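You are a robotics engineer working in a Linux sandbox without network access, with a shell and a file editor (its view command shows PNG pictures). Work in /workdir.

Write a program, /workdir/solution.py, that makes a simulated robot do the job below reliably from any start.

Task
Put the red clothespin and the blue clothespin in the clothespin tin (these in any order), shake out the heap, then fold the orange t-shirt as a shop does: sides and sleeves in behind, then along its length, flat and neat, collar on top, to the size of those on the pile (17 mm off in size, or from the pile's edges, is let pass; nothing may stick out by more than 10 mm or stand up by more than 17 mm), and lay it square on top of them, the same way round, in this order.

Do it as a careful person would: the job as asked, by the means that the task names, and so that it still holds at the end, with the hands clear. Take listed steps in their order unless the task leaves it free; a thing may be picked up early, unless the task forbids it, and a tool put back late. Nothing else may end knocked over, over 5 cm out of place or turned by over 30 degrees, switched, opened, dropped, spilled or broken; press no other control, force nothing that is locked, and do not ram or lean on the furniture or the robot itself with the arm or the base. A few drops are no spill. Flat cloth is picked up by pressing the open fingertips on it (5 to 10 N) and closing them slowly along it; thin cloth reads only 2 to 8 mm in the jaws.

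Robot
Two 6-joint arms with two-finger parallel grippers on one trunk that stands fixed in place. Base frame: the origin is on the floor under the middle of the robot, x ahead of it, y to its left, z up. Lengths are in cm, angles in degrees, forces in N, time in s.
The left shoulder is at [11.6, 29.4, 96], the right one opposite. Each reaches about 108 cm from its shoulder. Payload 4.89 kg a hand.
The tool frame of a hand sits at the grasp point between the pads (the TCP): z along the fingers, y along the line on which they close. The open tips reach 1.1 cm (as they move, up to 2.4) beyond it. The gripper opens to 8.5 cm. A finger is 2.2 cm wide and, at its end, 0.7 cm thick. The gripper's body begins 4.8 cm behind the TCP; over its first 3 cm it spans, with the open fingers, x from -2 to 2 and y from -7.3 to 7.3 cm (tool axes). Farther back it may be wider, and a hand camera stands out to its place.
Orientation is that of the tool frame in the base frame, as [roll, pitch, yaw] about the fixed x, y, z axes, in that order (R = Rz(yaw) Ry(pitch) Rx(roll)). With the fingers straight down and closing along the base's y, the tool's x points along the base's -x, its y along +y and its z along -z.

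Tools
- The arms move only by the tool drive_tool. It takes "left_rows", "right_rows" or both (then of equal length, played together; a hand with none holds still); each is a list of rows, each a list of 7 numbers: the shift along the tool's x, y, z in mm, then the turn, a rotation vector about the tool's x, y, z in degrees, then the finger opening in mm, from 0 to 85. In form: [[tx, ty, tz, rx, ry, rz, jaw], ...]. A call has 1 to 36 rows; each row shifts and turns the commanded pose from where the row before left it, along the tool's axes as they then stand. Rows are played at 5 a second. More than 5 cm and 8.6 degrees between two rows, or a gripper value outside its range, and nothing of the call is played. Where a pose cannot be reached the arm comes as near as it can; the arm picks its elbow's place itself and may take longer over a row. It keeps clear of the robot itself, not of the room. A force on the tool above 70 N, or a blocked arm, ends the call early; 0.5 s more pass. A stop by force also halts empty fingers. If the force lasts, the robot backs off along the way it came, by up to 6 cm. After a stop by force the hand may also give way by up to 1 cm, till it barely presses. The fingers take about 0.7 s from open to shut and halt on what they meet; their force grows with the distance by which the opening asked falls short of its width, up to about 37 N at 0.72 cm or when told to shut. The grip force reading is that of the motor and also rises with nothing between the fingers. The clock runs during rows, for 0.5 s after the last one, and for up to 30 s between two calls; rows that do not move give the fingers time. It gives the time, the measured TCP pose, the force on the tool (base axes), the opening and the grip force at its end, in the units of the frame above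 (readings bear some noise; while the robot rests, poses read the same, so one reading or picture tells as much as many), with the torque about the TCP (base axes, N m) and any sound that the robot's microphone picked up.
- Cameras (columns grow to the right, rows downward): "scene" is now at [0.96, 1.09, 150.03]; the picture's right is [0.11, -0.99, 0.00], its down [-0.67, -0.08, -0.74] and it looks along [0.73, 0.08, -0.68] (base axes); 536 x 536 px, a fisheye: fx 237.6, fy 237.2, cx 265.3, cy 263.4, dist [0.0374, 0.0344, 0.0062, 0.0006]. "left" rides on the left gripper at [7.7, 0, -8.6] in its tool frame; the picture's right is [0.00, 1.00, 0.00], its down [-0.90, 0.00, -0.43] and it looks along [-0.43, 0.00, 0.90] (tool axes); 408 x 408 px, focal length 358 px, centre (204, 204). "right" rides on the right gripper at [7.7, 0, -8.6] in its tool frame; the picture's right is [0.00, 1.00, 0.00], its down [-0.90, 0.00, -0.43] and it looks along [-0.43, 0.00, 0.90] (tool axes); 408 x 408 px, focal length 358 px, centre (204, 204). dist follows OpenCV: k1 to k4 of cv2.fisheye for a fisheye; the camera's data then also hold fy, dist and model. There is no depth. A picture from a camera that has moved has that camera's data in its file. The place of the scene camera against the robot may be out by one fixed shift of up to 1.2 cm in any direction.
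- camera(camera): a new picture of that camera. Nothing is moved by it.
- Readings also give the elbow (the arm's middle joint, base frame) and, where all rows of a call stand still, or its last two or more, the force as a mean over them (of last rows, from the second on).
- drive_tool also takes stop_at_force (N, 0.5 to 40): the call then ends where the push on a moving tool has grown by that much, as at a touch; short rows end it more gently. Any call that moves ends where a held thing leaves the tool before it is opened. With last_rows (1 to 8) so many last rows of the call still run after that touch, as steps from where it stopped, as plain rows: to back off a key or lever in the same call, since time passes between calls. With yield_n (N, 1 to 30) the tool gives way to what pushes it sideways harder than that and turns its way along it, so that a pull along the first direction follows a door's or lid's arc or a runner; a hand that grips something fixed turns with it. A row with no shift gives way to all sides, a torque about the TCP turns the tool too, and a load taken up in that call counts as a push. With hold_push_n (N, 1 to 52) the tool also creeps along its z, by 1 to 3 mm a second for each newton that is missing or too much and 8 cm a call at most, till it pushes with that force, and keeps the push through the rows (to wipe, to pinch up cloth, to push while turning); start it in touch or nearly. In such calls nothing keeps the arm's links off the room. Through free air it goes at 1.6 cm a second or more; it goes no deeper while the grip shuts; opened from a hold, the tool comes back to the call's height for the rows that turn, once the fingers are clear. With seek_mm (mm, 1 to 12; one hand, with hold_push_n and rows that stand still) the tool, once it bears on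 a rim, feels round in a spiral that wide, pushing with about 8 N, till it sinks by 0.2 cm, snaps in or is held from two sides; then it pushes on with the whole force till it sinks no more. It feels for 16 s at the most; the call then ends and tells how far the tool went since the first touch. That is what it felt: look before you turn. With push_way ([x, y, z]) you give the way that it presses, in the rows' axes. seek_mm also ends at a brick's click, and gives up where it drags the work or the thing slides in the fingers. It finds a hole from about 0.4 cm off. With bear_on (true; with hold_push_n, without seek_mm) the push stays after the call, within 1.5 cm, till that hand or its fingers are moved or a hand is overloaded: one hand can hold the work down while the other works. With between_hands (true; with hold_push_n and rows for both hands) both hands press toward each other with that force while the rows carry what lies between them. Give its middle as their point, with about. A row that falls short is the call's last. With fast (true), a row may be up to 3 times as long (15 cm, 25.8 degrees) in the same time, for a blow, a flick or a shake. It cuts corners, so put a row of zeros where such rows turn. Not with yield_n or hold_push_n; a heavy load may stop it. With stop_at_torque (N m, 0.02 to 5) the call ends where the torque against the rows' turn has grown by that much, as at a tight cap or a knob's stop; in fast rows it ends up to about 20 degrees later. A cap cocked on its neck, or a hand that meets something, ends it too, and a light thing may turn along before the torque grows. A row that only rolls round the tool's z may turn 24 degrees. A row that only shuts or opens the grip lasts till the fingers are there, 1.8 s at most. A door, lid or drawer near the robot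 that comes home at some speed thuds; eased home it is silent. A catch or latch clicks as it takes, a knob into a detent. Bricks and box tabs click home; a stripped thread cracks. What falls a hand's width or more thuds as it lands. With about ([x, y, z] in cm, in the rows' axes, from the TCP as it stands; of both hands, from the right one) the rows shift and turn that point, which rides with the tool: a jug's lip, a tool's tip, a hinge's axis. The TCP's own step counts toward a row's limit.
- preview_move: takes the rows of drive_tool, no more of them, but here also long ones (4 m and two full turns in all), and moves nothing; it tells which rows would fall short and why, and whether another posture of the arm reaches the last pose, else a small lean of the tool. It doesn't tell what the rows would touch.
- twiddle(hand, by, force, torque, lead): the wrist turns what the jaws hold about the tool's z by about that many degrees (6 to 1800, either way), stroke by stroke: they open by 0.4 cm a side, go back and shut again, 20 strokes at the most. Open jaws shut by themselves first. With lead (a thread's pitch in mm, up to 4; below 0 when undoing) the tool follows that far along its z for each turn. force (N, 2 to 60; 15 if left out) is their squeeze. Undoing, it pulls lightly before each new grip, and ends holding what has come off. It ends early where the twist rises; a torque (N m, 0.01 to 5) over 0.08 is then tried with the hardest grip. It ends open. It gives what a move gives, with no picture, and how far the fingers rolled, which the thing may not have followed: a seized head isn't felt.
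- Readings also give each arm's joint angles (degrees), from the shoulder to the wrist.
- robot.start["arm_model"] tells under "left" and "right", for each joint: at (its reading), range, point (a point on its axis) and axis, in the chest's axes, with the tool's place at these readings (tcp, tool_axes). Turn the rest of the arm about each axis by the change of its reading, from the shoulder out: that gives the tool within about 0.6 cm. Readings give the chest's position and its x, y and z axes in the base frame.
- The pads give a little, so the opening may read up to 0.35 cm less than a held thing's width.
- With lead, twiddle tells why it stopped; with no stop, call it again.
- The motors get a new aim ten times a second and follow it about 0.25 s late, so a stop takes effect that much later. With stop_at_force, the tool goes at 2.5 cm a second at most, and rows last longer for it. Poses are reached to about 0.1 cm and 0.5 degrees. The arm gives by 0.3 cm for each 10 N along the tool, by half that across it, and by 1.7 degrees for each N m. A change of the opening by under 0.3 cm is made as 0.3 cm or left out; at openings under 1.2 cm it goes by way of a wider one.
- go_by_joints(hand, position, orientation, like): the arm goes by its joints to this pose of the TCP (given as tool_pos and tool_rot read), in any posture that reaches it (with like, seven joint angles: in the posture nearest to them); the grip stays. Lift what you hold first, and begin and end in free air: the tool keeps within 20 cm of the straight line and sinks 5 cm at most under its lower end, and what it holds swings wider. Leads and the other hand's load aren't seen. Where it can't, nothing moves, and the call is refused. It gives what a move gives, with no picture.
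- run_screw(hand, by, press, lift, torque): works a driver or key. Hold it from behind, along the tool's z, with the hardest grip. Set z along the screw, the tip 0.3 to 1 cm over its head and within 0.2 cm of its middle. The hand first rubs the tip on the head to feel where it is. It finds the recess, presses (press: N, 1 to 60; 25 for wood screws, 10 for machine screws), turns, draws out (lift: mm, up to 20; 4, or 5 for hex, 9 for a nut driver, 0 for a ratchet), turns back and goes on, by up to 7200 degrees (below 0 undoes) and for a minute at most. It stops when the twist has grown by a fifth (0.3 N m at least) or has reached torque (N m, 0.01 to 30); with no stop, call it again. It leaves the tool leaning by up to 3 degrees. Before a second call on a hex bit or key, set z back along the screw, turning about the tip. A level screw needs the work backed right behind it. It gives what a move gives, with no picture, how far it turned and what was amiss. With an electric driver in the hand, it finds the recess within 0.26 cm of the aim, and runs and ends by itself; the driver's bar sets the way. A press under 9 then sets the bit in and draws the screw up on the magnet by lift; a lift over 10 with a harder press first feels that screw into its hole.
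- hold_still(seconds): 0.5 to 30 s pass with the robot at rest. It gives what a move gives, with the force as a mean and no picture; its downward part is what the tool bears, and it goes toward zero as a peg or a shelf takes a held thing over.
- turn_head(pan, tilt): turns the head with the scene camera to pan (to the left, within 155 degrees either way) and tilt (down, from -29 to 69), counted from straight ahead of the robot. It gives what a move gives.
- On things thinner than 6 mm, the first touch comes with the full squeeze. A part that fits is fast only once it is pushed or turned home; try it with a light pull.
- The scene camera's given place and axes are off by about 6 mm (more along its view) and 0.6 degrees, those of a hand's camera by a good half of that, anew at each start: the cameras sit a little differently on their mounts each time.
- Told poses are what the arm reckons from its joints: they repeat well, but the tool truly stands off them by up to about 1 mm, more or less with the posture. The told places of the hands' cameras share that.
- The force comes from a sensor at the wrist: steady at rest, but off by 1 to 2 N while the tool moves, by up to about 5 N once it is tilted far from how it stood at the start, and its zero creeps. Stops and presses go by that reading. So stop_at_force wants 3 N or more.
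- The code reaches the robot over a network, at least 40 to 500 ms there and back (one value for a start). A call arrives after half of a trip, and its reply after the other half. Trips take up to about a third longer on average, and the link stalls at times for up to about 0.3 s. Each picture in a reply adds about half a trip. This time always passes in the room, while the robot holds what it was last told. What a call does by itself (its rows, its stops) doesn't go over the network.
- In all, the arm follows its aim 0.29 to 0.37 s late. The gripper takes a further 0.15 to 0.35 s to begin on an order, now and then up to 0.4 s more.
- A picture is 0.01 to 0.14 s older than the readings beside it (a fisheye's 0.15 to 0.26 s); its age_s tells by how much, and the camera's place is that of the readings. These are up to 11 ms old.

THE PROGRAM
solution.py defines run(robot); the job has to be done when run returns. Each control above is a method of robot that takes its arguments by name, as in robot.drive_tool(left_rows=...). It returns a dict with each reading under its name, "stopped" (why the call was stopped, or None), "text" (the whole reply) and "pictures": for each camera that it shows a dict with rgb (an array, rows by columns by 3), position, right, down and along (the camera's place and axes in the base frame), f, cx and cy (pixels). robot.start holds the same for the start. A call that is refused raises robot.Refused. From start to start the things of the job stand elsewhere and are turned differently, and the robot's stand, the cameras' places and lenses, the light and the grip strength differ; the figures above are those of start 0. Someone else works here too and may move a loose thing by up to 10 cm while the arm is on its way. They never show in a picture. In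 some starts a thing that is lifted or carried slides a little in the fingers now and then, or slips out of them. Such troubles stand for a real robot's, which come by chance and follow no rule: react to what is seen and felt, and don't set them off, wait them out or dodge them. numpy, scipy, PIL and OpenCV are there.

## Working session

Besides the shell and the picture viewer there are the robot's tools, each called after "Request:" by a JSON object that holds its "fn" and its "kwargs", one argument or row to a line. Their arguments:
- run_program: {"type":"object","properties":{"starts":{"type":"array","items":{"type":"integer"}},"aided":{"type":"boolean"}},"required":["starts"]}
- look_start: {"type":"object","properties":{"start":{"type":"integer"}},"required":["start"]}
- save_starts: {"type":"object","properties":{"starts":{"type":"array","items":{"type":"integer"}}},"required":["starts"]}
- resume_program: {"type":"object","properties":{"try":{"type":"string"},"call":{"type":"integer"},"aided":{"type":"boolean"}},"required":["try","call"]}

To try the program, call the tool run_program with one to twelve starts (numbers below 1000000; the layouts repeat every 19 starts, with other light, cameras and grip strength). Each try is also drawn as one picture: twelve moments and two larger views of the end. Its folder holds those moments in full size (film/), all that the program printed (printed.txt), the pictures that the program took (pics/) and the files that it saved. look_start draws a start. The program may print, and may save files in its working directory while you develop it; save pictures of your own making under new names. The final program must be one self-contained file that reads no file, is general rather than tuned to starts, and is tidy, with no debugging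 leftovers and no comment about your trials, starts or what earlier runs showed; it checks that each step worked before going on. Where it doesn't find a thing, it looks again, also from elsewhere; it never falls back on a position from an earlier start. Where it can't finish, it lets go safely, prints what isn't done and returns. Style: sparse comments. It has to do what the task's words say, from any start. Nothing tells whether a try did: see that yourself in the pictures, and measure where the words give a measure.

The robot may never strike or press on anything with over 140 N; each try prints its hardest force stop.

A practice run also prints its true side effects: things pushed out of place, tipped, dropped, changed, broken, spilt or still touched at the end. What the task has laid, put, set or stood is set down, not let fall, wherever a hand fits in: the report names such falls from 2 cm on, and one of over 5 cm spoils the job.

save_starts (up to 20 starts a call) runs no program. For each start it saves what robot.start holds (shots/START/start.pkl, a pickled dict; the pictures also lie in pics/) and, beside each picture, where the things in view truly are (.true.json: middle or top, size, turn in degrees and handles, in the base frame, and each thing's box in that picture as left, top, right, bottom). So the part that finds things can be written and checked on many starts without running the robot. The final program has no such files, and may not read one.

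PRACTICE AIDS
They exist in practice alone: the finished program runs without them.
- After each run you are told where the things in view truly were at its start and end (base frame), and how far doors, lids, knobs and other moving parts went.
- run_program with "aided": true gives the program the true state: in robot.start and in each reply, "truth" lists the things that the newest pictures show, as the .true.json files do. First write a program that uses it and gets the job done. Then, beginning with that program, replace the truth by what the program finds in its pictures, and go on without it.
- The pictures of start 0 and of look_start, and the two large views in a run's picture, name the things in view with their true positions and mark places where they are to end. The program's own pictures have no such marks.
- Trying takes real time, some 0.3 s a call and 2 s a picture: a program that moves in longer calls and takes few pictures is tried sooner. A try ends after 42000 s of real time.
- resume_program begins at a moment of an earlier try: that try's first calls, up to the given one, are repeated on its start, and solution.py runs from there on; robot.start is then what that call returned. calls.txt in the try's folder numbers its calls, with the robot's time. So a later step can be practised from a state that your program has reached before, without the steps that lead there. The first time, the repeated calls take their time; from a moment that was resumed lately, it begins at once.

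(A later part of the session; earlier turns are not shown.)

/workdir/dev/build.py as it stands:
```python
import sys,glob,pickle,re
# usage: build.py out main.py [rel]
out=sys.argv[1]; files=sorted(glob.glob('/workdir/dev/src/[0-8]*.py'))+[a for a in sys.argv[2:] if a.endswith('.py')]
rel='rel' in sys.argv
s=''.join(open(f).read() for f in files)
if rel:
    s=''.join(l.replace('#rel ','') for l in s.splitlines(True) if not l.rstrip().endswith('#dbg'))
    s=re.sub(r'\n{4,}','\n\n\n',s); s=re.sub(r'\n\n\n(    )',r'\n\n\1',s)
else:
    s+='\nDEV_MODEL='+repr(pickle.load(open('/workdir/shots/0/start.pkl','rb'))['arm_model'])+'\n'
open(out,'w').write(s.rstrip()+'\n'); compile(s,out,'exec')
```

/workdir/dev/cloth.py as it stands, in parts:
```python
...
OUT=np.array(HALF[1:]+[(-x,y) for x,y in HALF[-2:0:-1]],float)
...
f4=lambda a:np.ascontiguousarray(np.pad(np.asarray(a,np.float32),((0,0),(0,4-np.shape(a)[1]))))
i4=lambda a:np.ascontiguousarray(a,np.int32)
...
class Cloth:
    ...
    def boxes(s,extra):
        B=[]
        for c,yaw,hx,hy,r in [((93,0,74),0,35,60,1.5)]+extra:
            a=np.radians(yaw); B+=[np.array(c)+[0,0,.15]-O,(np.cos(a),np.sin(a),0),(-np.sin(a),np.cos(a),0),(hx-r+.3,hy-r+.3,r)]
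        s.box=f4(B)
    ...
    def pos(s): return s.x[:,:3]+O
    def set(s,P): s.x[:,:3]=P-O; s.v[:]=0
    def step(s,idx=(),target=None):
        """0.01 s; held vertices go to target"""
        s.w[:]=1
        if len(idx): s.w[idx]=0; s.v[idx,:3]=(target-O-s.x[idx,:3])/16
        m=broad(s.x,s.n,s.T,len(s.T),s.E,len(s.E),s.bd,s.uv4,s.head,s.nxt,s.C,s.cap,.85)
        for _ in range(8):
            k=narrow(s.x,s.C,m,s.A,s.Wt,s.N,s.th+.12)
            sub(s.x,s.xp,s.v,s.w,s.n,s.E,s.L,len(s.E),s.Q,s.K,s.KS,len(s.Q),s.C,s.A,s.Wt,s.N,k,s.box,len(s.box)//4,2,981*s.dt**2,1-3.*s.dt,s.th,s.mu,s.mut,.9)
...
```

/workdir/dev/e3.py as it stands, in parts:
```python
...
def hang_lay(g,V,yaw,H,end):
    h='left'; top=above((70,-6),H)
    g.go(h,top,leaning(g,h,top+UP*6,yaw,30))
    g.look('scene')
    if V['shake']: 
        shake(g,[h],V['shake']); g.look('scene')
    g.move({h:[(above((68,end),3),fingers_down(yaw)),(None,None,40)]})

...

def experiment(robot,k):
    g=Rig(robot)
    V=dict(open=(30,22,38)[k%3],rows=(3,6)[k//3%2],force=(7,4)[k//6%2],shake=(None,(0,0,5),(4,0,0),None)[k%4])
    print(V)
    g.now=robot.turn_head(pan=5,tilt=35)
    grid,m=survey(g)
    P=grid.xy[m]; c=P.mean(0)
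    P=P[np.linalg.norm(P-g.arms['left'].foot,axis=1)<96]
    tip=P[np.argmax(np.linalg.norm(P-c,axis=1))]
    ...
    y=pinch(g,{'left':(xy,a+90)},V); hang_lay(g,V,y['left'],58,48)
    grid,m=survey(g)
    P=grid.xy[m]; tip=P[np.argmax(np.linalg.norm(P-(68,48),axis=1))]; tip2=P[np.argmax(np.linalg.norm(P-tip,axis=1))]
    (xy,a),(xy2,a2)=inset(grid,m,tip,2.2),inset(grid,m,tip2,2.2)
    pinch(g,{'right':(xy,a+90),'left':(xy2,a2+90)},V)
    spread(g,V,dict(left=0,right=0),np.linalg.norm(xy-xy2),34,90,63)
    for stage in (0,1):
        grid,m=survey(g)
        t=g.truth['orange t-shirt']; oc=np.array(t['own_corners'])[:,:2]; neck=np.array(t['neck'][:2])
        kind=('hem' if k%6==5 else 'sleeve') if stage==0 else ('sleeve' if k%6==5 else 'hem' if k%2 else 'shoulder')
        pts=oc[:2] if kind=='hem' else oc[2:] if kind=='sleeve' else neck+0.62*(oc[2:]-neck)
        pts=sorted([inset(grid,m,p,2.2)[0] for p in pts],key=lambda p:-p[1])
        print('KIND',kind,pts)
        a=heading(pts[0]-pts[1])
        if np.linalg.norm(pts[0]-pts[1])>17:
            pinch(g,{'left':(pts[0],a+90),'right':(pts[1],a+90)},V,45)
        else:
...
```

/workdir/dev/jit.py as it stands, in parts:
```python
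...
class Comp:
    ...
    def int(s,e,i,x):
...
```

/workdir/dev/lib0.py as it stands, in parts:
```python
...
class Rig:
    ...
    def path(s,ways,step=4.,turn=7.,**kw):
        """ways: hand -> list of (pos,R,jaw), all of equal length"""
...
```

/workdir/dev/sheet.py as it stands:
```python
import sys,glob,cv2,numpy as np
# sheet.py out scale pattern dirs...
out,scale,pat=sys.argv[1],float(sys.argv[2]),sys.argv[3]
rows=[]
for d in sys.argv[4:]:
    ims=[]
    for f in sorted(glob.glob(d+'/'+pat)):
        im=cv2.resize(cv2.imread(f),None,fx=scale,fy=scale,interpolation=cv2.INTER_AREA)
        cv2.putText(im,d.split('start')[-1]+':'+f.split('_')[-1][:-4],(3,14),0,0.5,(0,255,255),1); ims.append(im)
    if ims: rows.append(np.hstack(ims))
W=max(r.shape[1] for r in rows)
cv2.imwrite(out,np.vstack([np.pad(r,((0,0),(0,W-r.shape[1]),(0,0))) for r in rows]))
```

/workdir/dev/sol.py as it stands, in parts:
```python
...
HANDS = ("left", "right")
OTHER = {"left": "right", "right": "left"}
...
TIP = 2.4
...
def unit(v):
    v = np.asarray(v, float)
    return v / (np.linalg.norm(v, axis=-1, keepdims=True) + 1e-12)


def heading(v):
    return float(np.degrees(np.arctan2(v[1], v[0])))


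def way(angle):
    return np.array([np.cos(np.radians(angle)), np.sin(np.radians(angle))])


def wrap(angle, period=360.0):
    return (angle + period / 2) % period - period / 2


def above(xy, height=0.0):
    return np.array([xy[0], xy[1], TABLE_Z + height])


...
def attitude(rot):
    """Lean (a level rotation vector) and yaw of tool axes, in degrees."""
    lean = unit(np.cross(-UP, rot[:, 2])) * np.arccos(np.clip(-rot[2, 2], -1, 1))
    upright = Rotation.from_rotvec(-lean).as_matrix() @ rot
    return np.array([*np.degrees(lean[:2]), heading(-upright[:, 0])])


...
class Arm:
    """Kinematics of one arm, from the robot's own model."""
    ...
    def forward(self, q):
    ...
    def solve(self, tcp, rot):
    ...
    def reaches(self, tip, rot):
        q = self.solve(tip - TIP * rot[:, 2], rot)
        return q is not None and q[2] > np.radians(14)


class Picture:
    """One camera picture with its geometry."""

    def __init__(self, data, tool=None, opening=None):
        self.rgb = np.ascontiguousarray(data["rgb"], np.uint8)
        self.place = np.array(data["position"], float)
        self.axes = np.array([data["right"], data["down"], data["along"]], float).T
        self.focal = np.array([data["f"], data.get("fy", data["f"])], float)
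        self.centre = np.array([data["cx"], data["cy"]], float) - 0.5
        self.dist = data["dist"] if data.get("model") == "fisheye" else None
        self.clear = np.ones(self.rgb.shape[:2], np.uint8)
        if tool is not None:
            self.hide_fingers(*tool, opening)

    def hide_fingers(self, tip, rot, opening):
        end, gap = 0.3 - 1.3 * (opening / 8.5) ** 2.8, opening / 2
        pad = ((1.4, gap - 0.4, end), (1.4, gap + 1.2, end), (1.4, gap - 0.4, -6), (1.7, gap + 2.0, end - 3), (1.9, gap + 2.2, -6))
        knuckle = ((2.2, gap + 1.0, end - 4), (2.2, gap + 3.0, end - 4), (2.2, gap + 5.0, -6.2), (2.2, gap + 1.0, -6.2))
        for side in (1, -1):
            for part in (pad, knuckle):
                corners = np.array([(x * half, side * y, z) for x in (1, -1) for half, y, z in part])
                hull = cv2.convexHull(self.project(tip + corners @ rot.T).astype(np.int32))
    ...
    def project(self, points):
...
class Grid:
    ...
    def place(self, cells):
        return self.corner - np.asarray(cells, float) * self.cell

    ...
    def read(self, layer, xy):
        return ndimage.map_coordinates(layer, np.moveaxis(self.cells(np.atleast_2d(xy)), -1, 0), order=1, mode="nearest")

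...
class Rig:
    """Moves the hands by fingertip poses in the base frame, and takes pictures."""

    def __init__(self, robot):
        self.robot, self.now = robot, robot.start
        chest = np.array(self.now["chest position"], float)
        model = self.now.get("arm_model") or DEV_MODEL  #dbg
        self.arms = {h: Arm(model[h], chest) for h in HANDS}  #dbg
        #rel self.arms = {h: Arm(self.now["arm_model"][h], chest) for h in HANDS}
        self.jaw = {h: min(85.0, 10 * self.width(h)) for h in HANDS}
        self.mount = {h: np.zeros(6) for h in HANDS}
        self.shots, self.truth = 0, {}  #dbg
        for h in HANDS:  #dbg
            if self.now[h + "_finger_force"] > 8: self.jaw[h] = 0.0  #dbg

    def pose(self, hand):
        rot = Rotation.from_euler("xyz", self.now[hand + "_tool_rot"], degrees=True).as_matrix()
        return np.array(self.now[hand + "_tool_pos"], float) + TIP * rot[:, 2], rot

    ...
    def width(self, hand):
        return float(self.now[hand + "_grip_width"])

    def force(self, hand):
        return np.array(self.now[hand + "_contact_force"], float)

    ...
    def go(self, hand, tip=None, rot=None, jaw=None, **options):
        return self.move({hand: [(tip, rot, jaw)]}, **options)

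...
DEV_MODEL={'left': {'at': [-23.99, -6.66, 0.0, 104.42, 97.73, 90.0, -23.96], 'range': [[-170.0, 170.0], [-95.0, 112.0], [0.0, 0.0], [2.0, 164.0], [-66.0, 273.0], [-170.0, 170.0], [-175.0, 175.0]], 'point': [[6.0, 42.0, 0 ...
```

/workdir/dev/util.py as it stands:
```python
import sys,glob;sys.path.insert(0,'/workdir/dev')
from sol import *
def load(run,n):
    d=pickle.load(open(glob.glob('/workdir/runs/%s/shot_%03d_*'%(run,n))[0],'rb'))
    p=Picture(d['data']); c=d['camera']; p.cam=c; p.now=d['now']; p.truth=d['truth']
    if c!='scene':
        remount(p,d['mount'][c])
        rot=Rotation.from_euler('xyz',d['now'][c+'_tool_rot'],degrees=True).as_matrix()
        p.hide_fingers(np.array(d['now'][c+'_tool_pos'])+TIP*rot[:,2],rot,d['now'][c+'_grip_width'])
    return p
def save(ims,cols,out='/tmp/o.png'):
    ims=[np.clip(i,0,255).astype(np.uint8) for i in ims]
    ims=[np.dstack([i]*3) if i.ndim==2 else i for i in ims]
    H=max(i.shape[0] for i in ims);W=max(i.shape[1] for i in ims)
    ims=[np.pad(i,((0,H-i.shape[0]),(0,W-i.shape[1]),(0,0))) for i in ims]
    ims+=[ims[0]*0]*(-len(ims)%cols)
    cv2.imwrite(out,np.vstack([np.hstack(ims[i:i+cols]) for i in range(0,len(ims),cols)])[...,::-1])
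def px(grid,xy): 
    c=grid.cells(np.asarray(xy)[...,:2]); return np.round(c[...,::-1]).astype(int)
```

View /tmp/o.png

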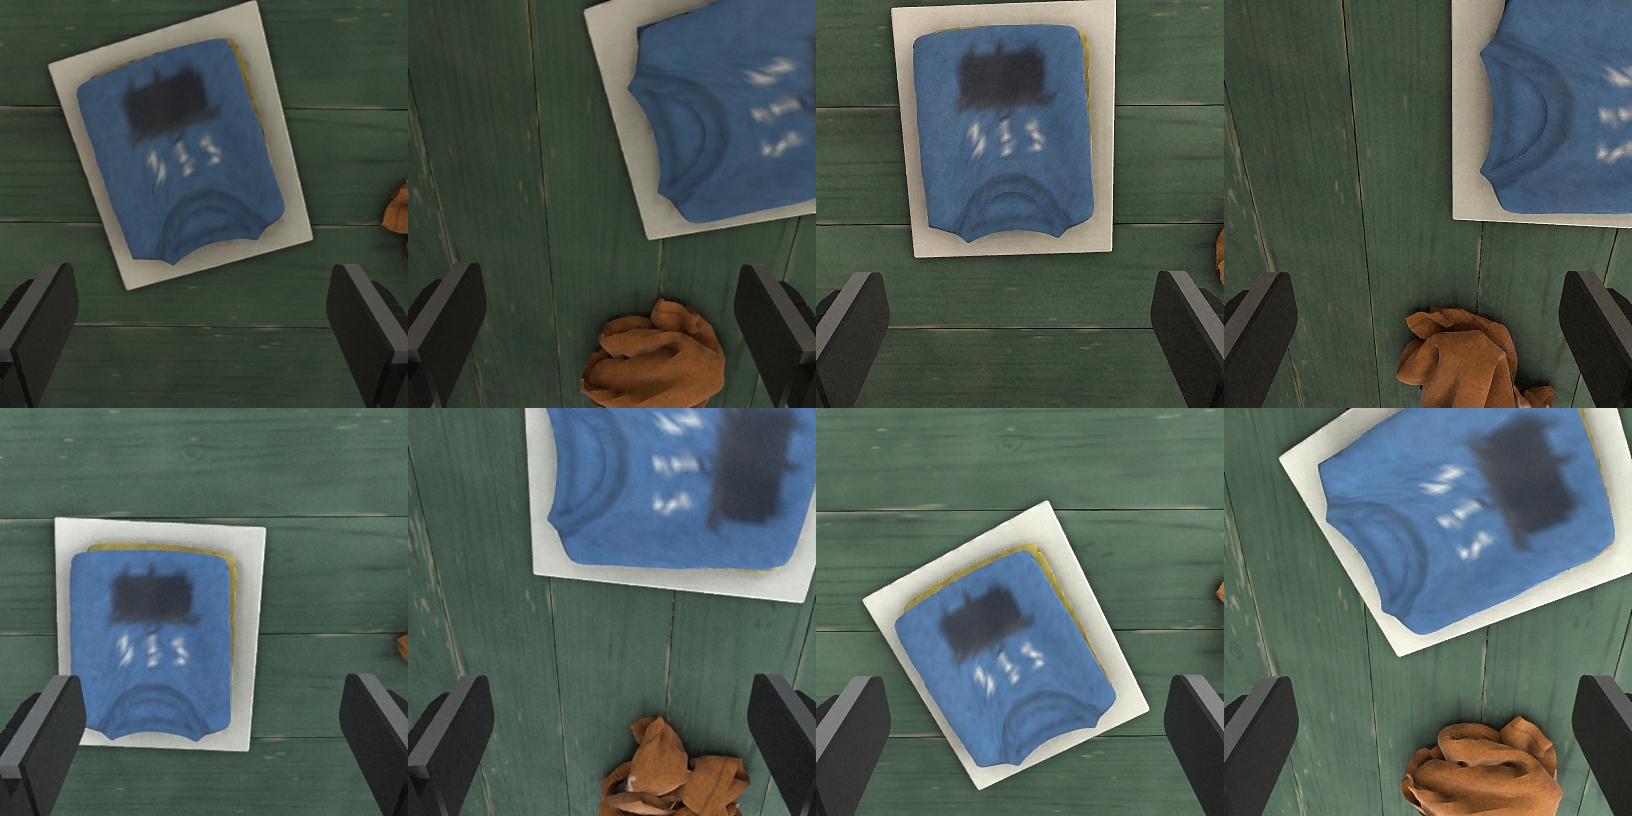

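```bash
cd /workdir; python3 - <<'E'
import re
s=open('dev/src/00_core.py').read()
s=s.replace('''        return q is not None and q[2] > np.radians(14)
''','''        return q is not None and q[2] > np.radians(14)

    def balls(self, tip, rot):
        """Spheres (x, y, z, radius) that cover the arm at this pose; None if it is out of reach."""
        q = self.solve(tip - TIP * rot[:, 2], rot)
        if q is None or q[2] < np.radians(14):
            return None
        tcp, _, (_, shoulder, elbow, wrist, bend, flange), axes = self.forward(q)
        along = rot[:, 2]
        upper = elbow + axes[1] * ((shoulder - elbow) @ axes[1])
        links = ((shoulder, upper, 6), (upper, elbow, 6.5), (elbow, wrist, 4.8), (wrist, bend, 5),
                 (bend + 0.3 * (bend - flange), flange, 5), (flange - 3 * along, tcp - 9 * along, 5),
                 (tcp - 9 * along, tcp + rot @ [7.7, 0, -9.5], 3.2), (tcp + rot @ [0, -4, -6], tcp + rot @ [0, 4, -6], 2.5),
                 (tcp - 5 * along, tcp, 2.5))
        shares = np.linspace(0, 1, 9)[:, None]
        return np.vstack([np.c_[start + shares * (end - start), np.full(9, radius)] for start, end, radius in links])


def gap(first, second):
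    """Clearance between two sets of spheres."""
    if first is None or second is None:
        return -np.inf
    return (np.linalg.norm(first[:, None, :3] - second[:, :3], axis=-1) - first[:, 3:] - second[:, 3]).min()
''')
open('dev/src/00_core.py','w').write(s)
E
python3 dev/build.py dev/sol.py; cat > /tmp/a.py <<'E'
import sys,re,ast;sys.path.insert(0,'/workdir/dev')
from util import *
arms={h:Arm(DEV_MODEL[h],np.array([0,0,96.])) for h in HANDS}
t=time.time();n=0
for r in range(12):
    P={};L=open('runs/005_start%d/log.txt'%r).read().split('\n'); mn=99
    for i,l in enumerate(L):
        m=re.search(r' (left|right) (\[.*?\]) (\[.*?\]) F',l)
        if m:
            P[m[1]]=arms[m[1]].balls(np.array(eval(m[2])),Rotation.from_euler('xyz',eval(m[3]),degrees=True).as_matrix());n+=1
            if len(P)==2 and not (m[1]=='left' and ' right ' in L[i+1] and L[i+1][:6]==l[:6]):
                g=gap(P['left'],P['right'])
                if 'meet' in L[i+1] or ('stopped' in L[i+1] and 'as much' not in L[i+1]): print(r,round(g,1),m[1],m[2],m[3],L[i+1][:140])
                elif g>-99: mn=min(mn,g)
    print(r,'min free',round(mn,1))
print((time.time()-t)/n)
E
python3 /tmp/a.py
```

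```text
0 -2.5 left [73.29, -2.84, 119.17] [166.8, 20.7, 108.2]   text: ['left hand out of reach, approached as far as the arm can: row 11 (row 11: the arm would meet the other arm; short by 1.0 cm and 1.
0 -0.9 left [71.8, 1.5, 115.82] [171.3, 17.8, 116.4]   stopped: stopped in row 4 (right hand): the force on the tool passed its limit at 100 N (the readings are from after the stop) (hand on th
0 1.9 left [76.29, -3.19, 88.87] [176.2, 4.8, 103.4]   text: ['left hand out of reach, approached as far as the arm can: row 3 (row 3: the arm would meet the other arm; short by 3.1 cm and 2.0 
0 min free 2.7
1 -1.7 left [73.1, -2.21, 117.11] [158.4, 15.8, 86.7]   text: ['left hand out of reach, approached as far as the arm can: row 10 (row 10: the arm would meet the other arm; short by 1.2 cm and 1.
1 -1.7 left [73.15, -2.22, 117.15] [158.1, 15.8, 86.6]   text: ['left hand out of reach, approached as far as the arm can: row 1 (row 1: the arm would meet the other arm; short by 5.0 cm and 0.0 
1 5.8 left [69.78, 1.36, 89.58] [177.0, 5.5, 112.2]   text: ['left hand out of reach, approached as far as the arm can: row 3 (row 3: the arm would meet the other arm; short by 2.4 cm and 2.0 
1 5.8 left [69.76, 1.34, 89.58] [177.0, 5.6, 112.2]   text: ['left hand out of reach, approached as far as the arm can: row 1 (row 1: the arm would meet the other arm; short by 5.0 cm and 0.0 
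1 min free 10.1
2 0.2 left [73.73, 0.28, 101.34] [-178.5, 12.9, 150.7]   text: ['left hand out of reach, approached as far as the arm can: row 6 (row 6: the arm would meet the other arm; short by 2.7 cm and 2.0 
2 0.2 left [73.78, 0.31, 101.31] [-178.6, 13.1, 150.7]   text: ['left hand out of reach, approached as far as the arm can: row 3 (row 3: the arm would meet the other arm; short by 4.0 cm and 0.0 
2 -1.8 left [72.13, -1.56, 116.95] [159.6, 19.4, 90.1]   stopped: stopped in row 12 (right hand): the force on the tool passed its limit at 83 N (the readings are from after the stop) (hand on th
2 min free -1.8
3 -2.6 left [81.0, -7.75, 88.36] [-174.8, 5.3, -138.9]   text: ['left hand out of reach, approached as far as the arm can: row 3 (row 3: the arm would meet the other arm; short by 3.8 cm and 2.0 
3 -3.4 left [71.96, -2.03, 126.12] [-174.1, 31.3, 152.7]   text: ['left hand out of reach, approached as far as the arm can: row 14 (row 14: the arm would meet the other arm; short by 2.6 cm and 1.
3 min free 3.6
4 -1.0 left [80.05, -7.08, 88.11] [-175.2, -0.1, -125.5]   text: ['left hand out of reach, approached as far as the arm can: row 3 (row 3: the arm would meet the other arm; short by 4.0 cm and 2.0 
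4 -3.0 left [72.1, -1.91, 126.07] [-169.1, 29.8, 162.3]   text: ['left hand out of reach, approached as far as the arm can: row 14 (row 14: the arm would meet the other arm; short by 2.5 cm and 1.
4 min free 4.0
5 0.8 left [80.76, -7.56, 98.44] [-170.9, -19.8, -88.4]   text: ['left hand out of reach, approached as far as the arm can: row 5 (row 5: the arm would meet the other arm; short by 1.9 cm and 1.0 
5 0.8 left [80.79, -7.56, 98.4] [-170.9, -19.8, -88.4]   text: ['left hand out of reach, approached as far as the arm can: row 1 (row 1: the arm would meet the other arm; short by 5.0 cm and 0.0 
5 -0.2 left [71.12, -0.13, 122.56] [160.4, 23.0, 98.4]   text: ['left hand out of reach, approached as far as the arm can: row 12 (row 12: the arm would meet the other arm; short by 1.8 cm and 1.
5 -0.2 left [71.13, -0.14, 122.6] [160.5, 23.0, 98.5]   text: ['left hand out of reach, approached as far as the arm can: row 1 (row 1: the arm would meet the other arm; short by 5.0 cm and 0.0 
5 22.4 right [91.99, -2.66, 118.03] [-132.7, 18.6, -81.8]   stopped: stopped in row 4 (right hand): the held thing left the tool; the commanded pose is now the measured one
5 min free 8.6
6 -2.0 left [73.36, -2.89, 119.03] [162.9, 18.2, 97.9]   text: ['left hand out of reach, approached as far as the arm can: row 11 (row 11: the arm would meet the other arm; short by 0.8 cm and 0.
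6 -2.7 left [73.01, -3.16, 119.9] [163.3, 18.4, 98.8]   text: ['left hand out of reach, approached as far as the arm can: row 3 (row 3: the arm would meet the other arm; short by 4.0 cm and 0.0 
6 -1.1 left [72.73, 0.83, 116.86] [166.5, 14.1, 106.3]   stopped: stopped in row 4 (right hand): the arm was blocked (hand on the other arm); the commanded pose is now the measured one
6 -0.4 left [77.46, -6.08, 87.69] [177.3, 4.5, 115.6]   text: ['left hand out of reach, approached as far as the arm can: row 3 (row 3: the arm would meet the other arm; short by 4.1 cm and 3.0 
6 -0.3 left [77.34, -6.07, 87.63] [177.0, 4.6, 115.7]   text: ['left hand out of reach, approached as far as the arm can: row 3 (row 3: the arm would meet the other arm; short by 3.8 cm and 0.0 
6 min free 3.3
7 -1.9 left [73.41, -2.87, 119.12] [162.4, 18.2, 96.8]   text: ['left hand out of reach, approached as far as the arm can: row 11 (row 11: the arm would meet the other arm; short by 0.6 cm and 0.
7 7.0 left [66.52, 2.09, 87.53] [-175.3, -1.4, -110.5]   text: ['left hand out of reach, approached as far as the arm can: row 2 (row 2: the arm would meet the other arm; short by 0.4 cm and 0.0 
7 min free 11.7
8 -0.1 left [80.38, -8.56, 94.72] [-172.1, -14.8, -97.3]   text: ['left hand out of reach, approached as far as the arm can: row 4 (row 4: the arm would meet the other arm; short by 1.4 cm and 1.0 
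8 -2.8 left [71.63, -1.62, 124.84] [172.6, 29.6, 125.3]   stopped: stopped in row 15 (right hand): the force on the tool passed its limit at 75 N (the readings are from after the stop); the comman
8 min free 9.0
9 -3.5 left [72.27, -3.03, 118.05] [179.4, 23.6, 144.3]   text: ['left hand out of reach, approached as far as the arm can: row 10 (row 10: the arm would meet the other arm; short by 1.2 cm and 1.
9 -3.6 left [72.27, -2.99, 118.13] [179.2, 23.6, 144.2]   text: ['left hand out of reach, approached as far as the arm can: row 1 (row 1: the arm would meet the other arm; short by 4.8 cm and 0.0 
9 -1.8 left [72.34, 0.12, 117.39] [165.4, 25.1, 112.8]   stopped: stopped in row 12 (left hand): the force on the tool passed its limit at 84 N (the readings are from after the stop) (hand on the
9 min free -1.9
10 -4.8 left [74.01, -2.44, 116.8] [-157.1, -5.7, -112.0]   text: ['left hand out of reach, approached as far as the arm can: row 11 (row 11: the arm would meet the other arm; short by 0.6 cm and 0.
10 -4.6 left [74.08, -2.44, 117.08] [-157.4, -5.5, -111.4]   text: ['left hand out of reach, approached as far as the arm can: row 3 (row 3: the arm would meet the other arm; short by 4.0 cm and 0.0 
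10 7.2 left [67.12, -0.12, 84.66] [-177.1, -0.3, -124.9]   text: ['left hand out of reach, approached as far as the arm can: row 2 (row 2: the arm would meet the other arm; short by 3.3 cm and 2.0 
10 min free 7.1
11 -1.6 left [72.38, -2.13, 114.85] [174.0, 20.2, 123.3]   stopped: stopped in row 11 (right hand): the force on the tool passed its limit at 70 N (the readings are from after the stop) (hand on th
11 -2.0 left [72.27, -2.06, 115.82] [177.0, 23.5, 133.8]   stopped: stopped in row 11 (right hand): the force on the tool passed its limit at 74 N (the readings are from after the stop) (hand on th
11 min free 5.6
0.001591592921557646
```

```bash
cd /workdir; cat > dev/world.py <<'E'
"""Offline stand-in for the robot: own cloth model + renderer."""
import sys,pickle,os,numpy as np,cv2
sys.path.insert(0,'/workdir/dev')
from scipy.spatial.transform import Rotation as Rot
from jit import jit
from cloth import Cloth,f4,i4,OUT
import sol as S
cv2.setNumThreads(1)
@jit
def raster(P,T,nt,w,h,zb,tid,bary):
    for t in range(nt):
        a=P[T[3*t]]
        b=P[T[3*t+1]]
        c=P[T[3*t+2]]
        lo=min(a,min(b,c))
        hi=max(a,max(b,c))
        if Z(lo)<=0.0: continue
        e=b-a
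        f=c-a
        det=X(e)*Y(f)-Y(e)*X(f)
        if abs(det)<1e-6: continue
        for y in range(max(0,int(Y(lo))+1),min(h,int(Y(hi))+1)):
            for x in range(max(0,int(X(lo))+1),min(w,int(X(hi))+1)):
                dx=x-X(a)
                dy=y-Y(a)
                s=(dx*Y(f)-dy*X(f))/det
                u=(dy*X(e)-dx*Y(e))/det
                if s>=-0.001 and u>=-0.001 and s+u<=1.001:
                    q=vec((1.0-s-u)*Z(a),s*Z(b),u*Z(c))
                    z=X(q)+Y(q)+Z(q)
                    if z>zb[y*w+x]:
                        zb[y*w+x]=z
                        tid[y*w+x]=t
                        bary[y*w+x]=q/z
    return 0
def shirt_tex(base,front):
    im=np.zeros((460,540,3),np.uint8); im[:]=base; p=lambda a:np.round((np.array(a)+[27,1])*10).astype(np.int32); dk=tuple(int(c*.72) for c in base)
    cv2.polylines(im,[p([(-16,1.7),(16,1.7)])],0,dk,2)
    for s in(1,-1):
        cv2.polylines(im,[p([(16*s,24.8),(14.3*s,31),(14.7*s,38.4)]),p([(17.9*s,23.5),(24.4*s,31.5)])],0,dk,2)
    cv2.ellipse(im,tuple(map(int,p((0,42.5)))),(70,65 if front else 25),0,180,360,dk,2)
    if front:
        cv2.fillPoly(im,[p([(-4,23),(4,23),(4,27.5),(5,28),(-5,28),(-4,27.5)])],(70,55,55))
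        for x in(-3,0,3): cv2.polylines(im,[p([(x,30),(x+.4,31),(x-.4,32),(x,33)])],0,(225,215,200),4)
    return im.astype(np.float32)
TEX=[shirt_tex((190,110,50),0),shirt_tex((190,110,50),1),shirt_tex((60,100,150),1)]
def prism(poly,z0,z1):
    n=len(poly); V=np.r_[np.c_[poly,np.full(n,z0)],np.c_[poly,np.full(n,z1)],[[*np.mean(poly,0),z1]]]
    return V,np.array([t for i in range(n) for j in [(i+1)%n] for t in((i,j,n+j),(i,n+j,n+i),(n+i,n+j,2*n))])
def rot2(a): c,s=S.way(a); return np.array([[c,-s],[s,c]])
SQ=np.array([(-1,-1),(1,-1),(1,1),(-1,1)])/2
PILE=np.array([(-8.4,20.6),(8.4,20.6),(9.45,21.6),(9.45,40),(8.6,41),(7.2,41.8),(6,43.4),(3.5,42.3),(0,41.9),(-3.5,42.3),(-6,43.4),(-7.2,41.8),(-8.6,41),(-9.45,40),(-9.45,21.6)])
CAM=np.array([[0,1,0],[-.902,0,-.432],[-.432,0,.902]]).T
def ext(j): return np.interp(j,[30,45,60,85],[2.4,2.2,1.9,1.1])
class World:
    class Refused(Exception): pass
    def __init__(s,seed,state='heap',miss=0.0,slip=0.0,pins_done=False,**kw):
        s.rng=r=np.random.default_rng(seed); s.seed=seed; s.miss=miss; s.slip=slip
        s.base=pickle.load(open(f'/workdir/shots/{seed%19}/start.pkl','rb'))
        s.arms={h:S.Arm(s.base['arm_model'][h],np.array([0,0,96.])) for h in S.HANDS}
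        s.cmd={h:[np.array(s.base[h+'_tool_pos']),Rot.from_euler('xyz',s.base[h+'_tool_rot'],degrees=True).as_matrix(),85.] for h in S.HANDS}
        s.act={h:[v[0].copy(),v[1].copy(),85.] for h,v in s.cmd.items()}; s.free={h:v[0].copy() for h,v in s.cmd.items()}; s.mid={h:v[0].copy() for h,v in s.cmd.items()}
        s.F={h:np.zeros(3) for h in S.HANDS}; s.hold={h:None for h in S.HANDS}; s.t=0; s.busy=0; s.notes=[]; s.grips=0
        s.pile=(np.array([r.uniform(76,89.5),r.uniform(-42,-31)]),r.uniform(-107,-62)); s.tin=np.array([r.uniform(84,91),r.uniform(39,46)])
        s.pins={c:[np.array([x+r.uniform(-2,2),r.uniform(38,44),74.]),r.uniform(-110,-70)] for c,x in(('red',66),('blue',73.5))}
        if pins_done:
            for c,d in(('red',-1.25),('blue',1.25)): s.pins[c]=[np.r_[s.tin+[d,0],74.4],-90]
        s.pinned=None
        s.c=Cloth(**{**dict(bend=r.uniform(1.5,2.1),mu=r.uniform(.4,.6),mut=r.uniform(.7,.95)),**kw}); s.c.boxes([(np.r_[s.pile[0],79],s.pile[1],9.45,11.2,1.5),(np.r_[s.pile[0],74.8],s.pile[1],12,14,.8),(np.r_[s.tin,79],0,5,5,2.5)])
        s.awake=0; s.frames=[]; s.film=False
        if isinstance(state,str) and state=='heap': s.heap()
        elif isinstance(state,str):
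            uv=s.c.uv; P=np.c_[uv[:,1]-21,uv[:,0]]@rot2(r.uniform(-4,4)).T+[81+r.uniform(-1,1),9+r.uniform(-1,1)]; s.c.set(np.c_[P,np.full(len(P),74.2)])
        else: s.c.set(state)
        g=cv2.GaussianBlur(r.normal(0,1,(700,1200)).astype(np.float32),(0,0),sigmaX=14,sigmaY=2); g2=cv2.GaussianBlur(r.normal(0,1,(700,1200)).astype(np.float32),(0,0),2)
        s.table=(1+.06*g/g.std()+.03*g2/g2.std())[...,None]*np.float32([78,100,82])
        s.cast={c:r.uniform(.94,1.06,3)*r.uniform(.75,1.15) for c in('left','right','scene')}
        s.start=dict(s.reply(),arm_model=s.base['arm_model'],pictures={c:s.picture(c) for c in s.cast})
    def heap(s):
        f='/tmp/heap%d.npy'%(s.seed%40); r=np.random.default_rng(s.seed%40); c=s.c
        if not os.path.exists(f):
            P=np.c_[c.uv-(0,22),np.zeros(c.n)]@Rot.from_euler('z',r.uniform(0,6.3)).as_matrix().T; i=np.array([r.integers(c.n)])
            c.set(P-P[i]+[85,2,125]+r.normal(0,.03,P.shape))
            for k in range(150): c.step(i,np.array([[85,2,125]]))
            for k in range(130): c.step(i,np.array([[85+2*np.sin(k/12),2+2*np.sin(k/17),125-k/3]]))
            for k in range(80): c.step()
            np.save(f,c.pos)
        P=np.load(f); P[:,:2]=(P[:,:2]-P[:,:2].mean(0))@rot2(s.rng.uniform(0,360)).T+[85.5,2.5]; c.set(P)
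    def note(s,t):
        s.notes.append(t); print('  !!',t)
    def reply(s,stopped=None,text=''):
        d={'stopped':stopped,'text':text,'t':round(s.t,1),'chest position':[0,0,96.]}
        for h,(p,R,j) in s.act.items():
            d.update({h+'_tool_pos':p.round(2).tolist(),h+'_tool_rot':Rot.from_matrix(R).as_euler('xyz',degrees=True).round(2).tolist(),h+'_contact_force':(s.F[h]+s.rng.normal(0,.3,3)).round(1).tolist(),h+'_grip_width':round(j/10,2),h+'_finger_force':30. if s.cmd[h][2]<j-.5 or j<.1 else 0.})
        return d
    def floor(s,xy):
        l=np.abs(rot2(s.pile[1]).T@(xy-s.pile[0])); z=79 if l[0]<9.5 and l[1]<11.5 else 74.8 if l[0]<12 and l[1]<14 else 74.4 if np.linalg.norm(xy-s.tin)<5.5 else 74 if xy[0]>58 else 0
        return z
    def grab(s,h):
        p,R,j=s.act[h]; tip=p+R[:,2]*ext(j)
        for c,(q,a) in s.pins.items():
            l=(q-tip)@R
            if abs(l[0])<3 and abs(l[1])<j/20 and abs(l[2])<1.2 and abs(S.wrap(a-S.heading(R[:,0]),180))<25: return dict(pin=c,w=15.5,l=l*[1,0,1])
        L=(s.c.pos-tip)@R; flat=abs(R[2,1])<.5
        if flat: i=np.where((np.abs(L[:,0])<1.25)&(np.abs(L[:,1])<j/20+.35)&(L[:,2]<.7+1.2*abs(R[2,0]))&(L[:,2]>-7))[0]
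        else: i=np.where((np.abs(L[:,0])<1.25)&(np.abs(L[:,1])<j/20)&(L[:,2]<0)&(L[:,2]>-5))[0]
        o=s.hold[S.OTHER[h]]
        if o and 'i' in o: i=np.setdiff1d(i,o['i'])
        if not len(i): return dict(w=0)
        s.grips+=1
        if s.rng.random()<s.miss: print('  (missed)'); return dict(w=0)
        a=L[i]; b=a.copy()
        if flat:
            up=np.minimum(s.c.pos[i,2]-s.c.pos[i,2].min(),3)*.4; sg=np.clip(a[:,1]/.5,-1,1)
            b[:,1]=sg*(.18+up); b[:,2]=-(j/20+.35-np.abs(a[:,1]))*.9-up-.1
            w=np.clip(len(i)*.6,1.2,12)
        else:
            y=a[:,1]-np.polyval(np.polyfit(a[:,2],a[:,1],1),a[:,2]) if len(i)>3 else a[:,1]*0
            b[:,1]=y*.9; w=np.clip(np.ptp(y)*6,1.2,20)
        return dict(i=i,a=a,b=b,j=j,w=w,u=0,flat=flat)
    def tick(s,aim):
        """0.02 s"""
        s.t+=.02; idx=[];tg=[]
        for h,(p,R,j) in aim.items():
            A=s.act[h]; s.mid[h]+=(p-s.mid[h])*.25; s.free[h]+=(s.mid[h]-s.free[h])*.25
            if np.abs(A[1]-R).max()>1e-5: U,_,V=np.linalg.svd(A[1]+(R-A[1])*.16); A[1]=U@V
            H=s.hold[h]
            if j<A[2]-2 and H is None and j<A[2]*.8 and (j<16 or s.F[h][2]>1): H=s.hold[h]=s.grab(h)
            A[2]=max(A[2]+np.clip(j-A[2],-2,2.4),H['w'] if H else 0)
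            tip=s.free[h]+A[1][:,2]*ext(A[2]); low=tip[2]-1.1*abs(A[1][2,0])-abs(A[1][2,1])*(A[2]/20+.7)
            fl=s.floor(tip[:2])
            if low<fl+2 and abs(A[1][2,1])<.5 and not H:
                P=s.c.pos; fl+=min(1.2,.05*((np.abs(P[:,:2]-tip[:2])<1.2).all(1)).sum())
            pen=max(0,fl+.05-low)
            if pen>2.4: s.note('rammed %s %s'%(h,tip.round(1))) if not s.notes or 'rammed' not in s.notes[-1] else 0
            A[0]=s.free[h]+[0,0,pen]; s.F[h]=np.array([0,0,pen/.03]); tip=tip+[0,0,pen]
            if H and 'i' in H:
                u=np.clip((H['j']-A[2])/(H['j']-H['w']+1e-6),0,1); opening=j>A[2]-.01 and j>H['w']+1 and u<H['u']+1e-6 and H['u']>.9
                H['u']=max(u,H['u'])
                if opening and (pen<.02 or abs(j-A[2])<.01 or u==0): H=s.hold[h]=None
                elif u>.99 and tip[2]>84 and s.rng.random()<s.slip*.02: s.hold[h]=dict(w=0); s.lost=h; print('  (slipped)')
                else: idx.append(H['i']); tg.append(tip+(H['a']+(H['b']-H['a'])*u)@A[1].T)
            elif H and j>H['w']+3 and j>=A[2]:
                if 'pin' in H:
                    q=s.pins[H['pin']][0]; z=s.floor(q[:2])
                    if q[2]-z>2: s.note('pin dropped')
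                    q[2]=z
                s.hold[h]=None
            elif H and 'pin' in H: s.pins[H['pin']]=[tip+A[1]@H['l'],S.heading(A[1][:,0])]
        if len(idx)==2:
            D=tg[0][:,None]-tg[1]; d=np.linalg.norm(D,axis=2); rest=np.linalg.norm(s.c.uv[idx[0]][:,None]-s.c.uv[idx[1]],axis=2); f=max(0,(d-rest).max())*2.5; v=S.unit(D.mean((0,1)))
            s.F['left']=s.F['left']-f*v; s.F['right']=s.F['right']+f*v
            if f>22: s.note('torn from grip'); s.hold['right']=dict(w=0); s.lost='right'
        if idx:
            s.awake=45; i=np.concatenate(idx); t=np.vstack(tg); s.c.step(i,(s.c.pos[i]+t)/2); s.c.step(i,t)
        elif s.awake: s.awake-=1; s.c.step(); s.c.step()
        if s.awake:
            s.busy+=.02
            if s.film and round(s.busy/.02)%25==0: s.frames.append((s.t,s.c.pos,{h:[v[0].copy(),v[1].copy(),v[2]] for h,v in s.act.items()}))
    def drive_tool(s,left_rows=None,right_rows=None,fast=False,stop_at_force=None,hold_push_n=None,last_rows=0):
        rows={h:r for h,r in(('left',left_rows),('right',right_rows)) if r}; n=len(next(iter(rows.values()))); assert 1<=n<=36 and all(len(r)==n for r in rows.values())
        for r in sum(rows.values(),[]):
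            if np.linalg.norm(r[:3])>(150 if fast else 50) or np.linalg.norm(r[3:6])>(25.8 if fast else 8.6) or not 0<=r[6]<=85: raise s.Refused(str(r))
        for _ in range(8): s.tick(s.cmd)
        F0={h:s.F[h].copy() for h in rows}; stopped=None; text=''; s.lost=None
        for k in range(n):
            old={h:list(v) for h,v in s.cmd.items()}; new=dict(old); T=.2
            for h in rows:
                r=np.array(rows[h][k]); p,R,j=old[h]; new[h]=[p+R@r[:3]/10,R@Rot.from_rotvec(r[3:6],degrees=True).as_matrix(),r[6]]
                if stop_at_force: T=max(T,np.linalg.norm(r[:3])/25)
                if np.linalg.norm(r[:6])<.5 and abs(j-r[6])>1: T=max(T,.6)
                if hold_push_n: new[h][0]=new[h][0]+R[:,2]*np.clip((hold_push_n-s.F[h][2])*.025,-.3,.3)
            B={h:s.arms[h].balls(v[0]+2.4*v[1][:,2],v[1]) for h,v in new.items()}
            bad=[h for h in B if B[h] is None and s.arms[h].solve(*new[h][:2]) is None]
            if bad or (all(b is not None for b in B.values()) and S.gap(*B.values())<0):
                text='%s hand out of reach, approached as far as the arm can: row %d (short by 1 cm)'%((bad or list(rows))[0],k+1); s.note(('reach %s '%bad if bad else 'arms meet ')+str({h:(v[0].round().tolist(),S.attitude(v[1]).round().tolist()) for h,v in new.items()})); break
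            m=round(T/.02)
            for q in range(1,m+1):
                s.cmd={h:[old[h][0]+(new[h][0]-old[h][0])*q/m,old[h][1]+(new[h][1]-old[h][1])*q/m,new[h][2]] for h in old}; s.tick(s.cmd)
                for h in rows:
                    if stop_at_force and np.linalg.norm(s.F[h])-np.linalg.norm(F0[h])>stop_at_force: stopped='stopped in row %d (%s hand): the force on the tool changed by as much as was asked'%(k+1,h)
                    if np.linalg.norm(s.F[h])>70: stopped='stopped: the force on the tool passed its limit'; s.note('force')
                if s.lost: stopped='stopped in row %d (%s hand): the held thing left the tool'%(k+1,s.lost)
                if stopped: break
            if stopped:
                for h in rows: s.cmd[h][0]=s.free[h].copy(); s.cmd[h][1]=s.act[h][1].copy()
                break
        for _ in range(25): s.tick(s.cmd)
        for h in rows: s.act[h][1]=s.cmd[h][1].copy()
        return s.reply(stopped,text)
    def hold_still(s,seconds):
        for _ in range(int(seconds/.02)): s.tick(s.cmd)
        return s.reply()
    def turn_head(s,**k): return s.reply()
    def meshes(s,act):
        M=[]; c,a=s.pile; R=rot2(a)
        M.append((*prism(SQ*[24,28]@R.T+c,74,74.8),(205,203,195))); M.append((*prism((PILE-[-.3,32.3])@R.T+c,74.8,76.9),(170,150,50)))
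        M.append((*prism((PILE-[0,32])@R.T+c,76.9,78.7),'pile'))
        ring=np.array([S.way(a) for a in range(0,360,15)])*5.5+s.tin; V,T=prism(ring,74,79); M.append((V,T[np.arange(len(T))%3<2],(165,163,150))); M.append((*prism(ring,74,74.4),(135,133,122)))
        for k,(p,a) in s.pins.items(): M.append((*prism(SQ*[7.4,1.6]@rot2(a).T+p[:2],p[2],p[2]+1.5),(185,55,50) if k=='red' else (45,90,165)))
        for h,(p,R,j) in act.items():
            for sg in(1,-1): V,T=prism(SQ*[2.2,.7]+[0,sg*(j/20+.35)],-4.8,ext(j)); M.append((V@R.T+p,T,(35,35,35)))
            V,T=prism(SQ*[4,9],-12,-6); M.append((V@R.T+p,T,(35,35,35)))
        return M
    def render(s,pic,P=None,act=None):
        P=s.c.pos if P is None else P; M=[(P,s.c.T,'cloth')]+s.meshes(act or s.act); h,w=pic.rgb.shape[:2]
        off=np.cumsum([0]+[len(m[0]) for m in M]); V=np.vstack([m[0] for m in M]); T=i4(np.vstack([m[1]+o for m,o in zip(M,off)])); obj=np.repeat(np.arange(len(M)),[len(m[1]) for m in M])
        z=(V-pic.place)@pic.axes[:,2]; Q=f4(np.c_[pic.project(V),np.where(z>.6,1/np.maximum(z,.6),-1)])
        rays=pic.rays(np.stack(np.meshgrid(np.arange(w),np.arange(h)),-1)); d=(73.9-pic.place[2])/np.minimum(rays[...,2],-1e-3); G=pic.place+rays*d[...,None]
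        on=(G[...,0]>58)&(G[...,0]<128)&(np.abs(G[...,1])<60)
        im=cv2.remap(s.table,((G[...,1]+60)*10).astype(np.float32),((G[...,0]-58)*10).astype(np.float32),cv2.INTER_LINEAR,borderMode=cv2.BORDER_REFLECT); im[~on]=(125,122,118)
        zb=np.where(on,1/(d*(rays@pic.axes[:,2])),0).astype(np.float32).ravel(); tid=np.full(h*w,-1,np.int32); bary=np.zeros((h*w,4),np.float32)
        raster(Q,T,len(T),w,h,zb,tid,bary)
        N=np.cross(V[T[:,1]]-V[T[:,0]],V[T[:,2]]-V[T[:,0]]); VN=np.zeros_like(P); [np.add.at(VN,s.c.T[:,k],N[:len(s.c.T)]) for k in range(3)]
        k=np.where(tid>=0)[0]; t=tid[k]; b=bary[k,:3,None]; n=S.unit(N[t]); ry=rays.reshape(-1,3)[k]; facing=(n*ry).sum(1)<0
        col=np.array([(0,0,0) if isinstance(m[2],str) else m[2] for m in M],np.float32)[obj[t]]; X=(V[T[t]]*b).sum(1)
        look=lambda tex,uv:tex[np.clip((uv[:,1]+1)*10,0,459).astype(int),np.clip((uv[:,0]+27)*10,0,539).astype(int)]
        c=obj[t]==0; uv=(s.c.uv[T[t[c]]]*b[c]).sum(1); col[c]=np.where(facing[c,None],look(TEX[1],uv),look(TEX[0],uv)); n[c]=S.unit((VN[T[t[c]]]*b[c]).sum(1))
        c=obj[t]==3; col[c]=look(TEX[2],(X[c,:2]-s.pile[0])@rot2(s.pile[1])+[0,32])
        n*=np.where(facing,1,-1)[:,None]; im=im.reshape(-1,3); im[k]=col*(.62+.38*(n@S.unit([-.3,.2,1])))[:,None]
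        Z=np.full(h*w,74,np.float32); Z[k]=np.clip(X[:,2],74,84); Z=Z.reshape(h,w); ao=np.clip(1-.45*np.maximum(cv2.GaussianBlur(Z,(0,0),5)-Z,0),.55,1)
        return im.reshape(h,w,3)*ao[...,None]
    def picture(s,cam):
        if cam=='scene': d=dict(s.base['pictures']['scene'])
        else:
            p,R,_=s.act[cam]; A=R@CAM; d=dict(rgb=np.zeros((408,408,3),np.uint8),position=p+R@[7.7,0,-8.6],right=A[:,0],down=A[:,1],along=A[:,2],f=358.,cx=204.,cy=204.)
        im=cv2.GaussianBlur(s.render(S.Picture(d)),(0,0),.6)*s.cast[cam]
        d['rgb']=np.clip(im+s.rng.normal(0,2,im.shape),0,255).astype(np.uint8); return d
    def camera(s,camera):
        for _ in range(10): s.tick(s.cmd)
        return {'pictures':{camera:s.picture(camera)},'truth':[dict(name='mesh',pos=s.c.pos)]}
    def view(s,P=None,act=None,eye=(25,-25,135),at=(80,3,84),size=300,f=1.1):
        z=S.unit(np.array(at)-eye); x=S.unit(np.cross(z,[0,0,1])); d=dict(rgb=np.zeros((size,size,3),np.uint8),position=eye,right=x,down=np.cross(z,x),along=z,f=size*f,cx=size/2,cy=size/2)
        return np.clip(s.render(S.Picture(d),P,act),0,255).astype(np.uint8)
E
cat > /tmp/a.py <<'E'
import sys,os,time;sys.path.insert(0,'/workdir/dev')
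from world import *
import runpy
src=open('/workdir/dev/sol.py').read()+open('/workdir/dev/e3.py').read().replace("h='left'; top","g.go('right',above((60,-45),40)); h='left'; top").replace("t=g.truth['orange t-shirt']; oc=np.array(t['own_corners'])[:,:2]; neck=np.array(t['neck'][:2])","at=lambda p:robot.c.pos[np.linalg.norm(robot.c.uv-p,axis=1).argmin(),:2]; oc=np.array([at(p) for p in((-16,0),(16,0),(25.7,30.4),(-25.7,30.4))]); neck=at((0,42))")
G={}; exec(src,G)
for k in map(int,sys.argv[1:]):
    os.makedirs('/tmp/m/start%d'%k,exist_ok=True); os.chdir('/tmp/m/start%d'%k); sys.stdout=open('log.txt','w'); t=time.time()
    w=World(k); G['experiment'](w,k); print(k,w.t,w.busy,time.time()-t,w.notes,file=sys.stderr)
E
export OMP_NUM_THREADS=1 OPENBLAS_NUM_THREADS=1; (python3 /tmp/a.py 0 1 2 & python3 /tmp/a.py 3 4 5; wait) 2>&1 | cut -c1-400;  python3 dev/sheet.py /tmp/o.png 0.5 'top_*.png' /tmp/m/start{0,1,2,3,4,5}
```

```text
Traceback (most recent call last):
  File "/tmp/a.py", line 8, in <module>
    w=World(k); G['experiment'](w,k); print(k,w.t,w.busy,time.time()-t,w.notes,file=sys.stderr)
                ~~~~~~~~~~~~~~~^^^^^
  File "<string>", line 550, in experiment
  File "<string>", line 474, in pinch
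  File "<string>", line 473, in <lambda>
TypeError: 'NoneType' object is not subscriptable
0 126.75999999999192 83.54000000000052 52.683316469192505 ['torn from grip']
1 149.52000000000268 105.89999999999607 59.198484659194946 []
2 147.14000000000146 104.11999999999642 59.97642207145691 ['torn from grip', "reach ['left', 'right'] {'left': ([95.0, 39.0, 120.0], [-3.0, -19.0, -99.0]), 'right': ([95.0, -17.0, 120.0], [9.0, -23.0, 81.0])}", "reach ['right'] {'left': ([68.0, 53.0, 82.0], [-0.0, 0.0, -30.0]), 'right': ([75.0, 33.0, 76.0], [8.0, -29.0, 15.0])}"]
```

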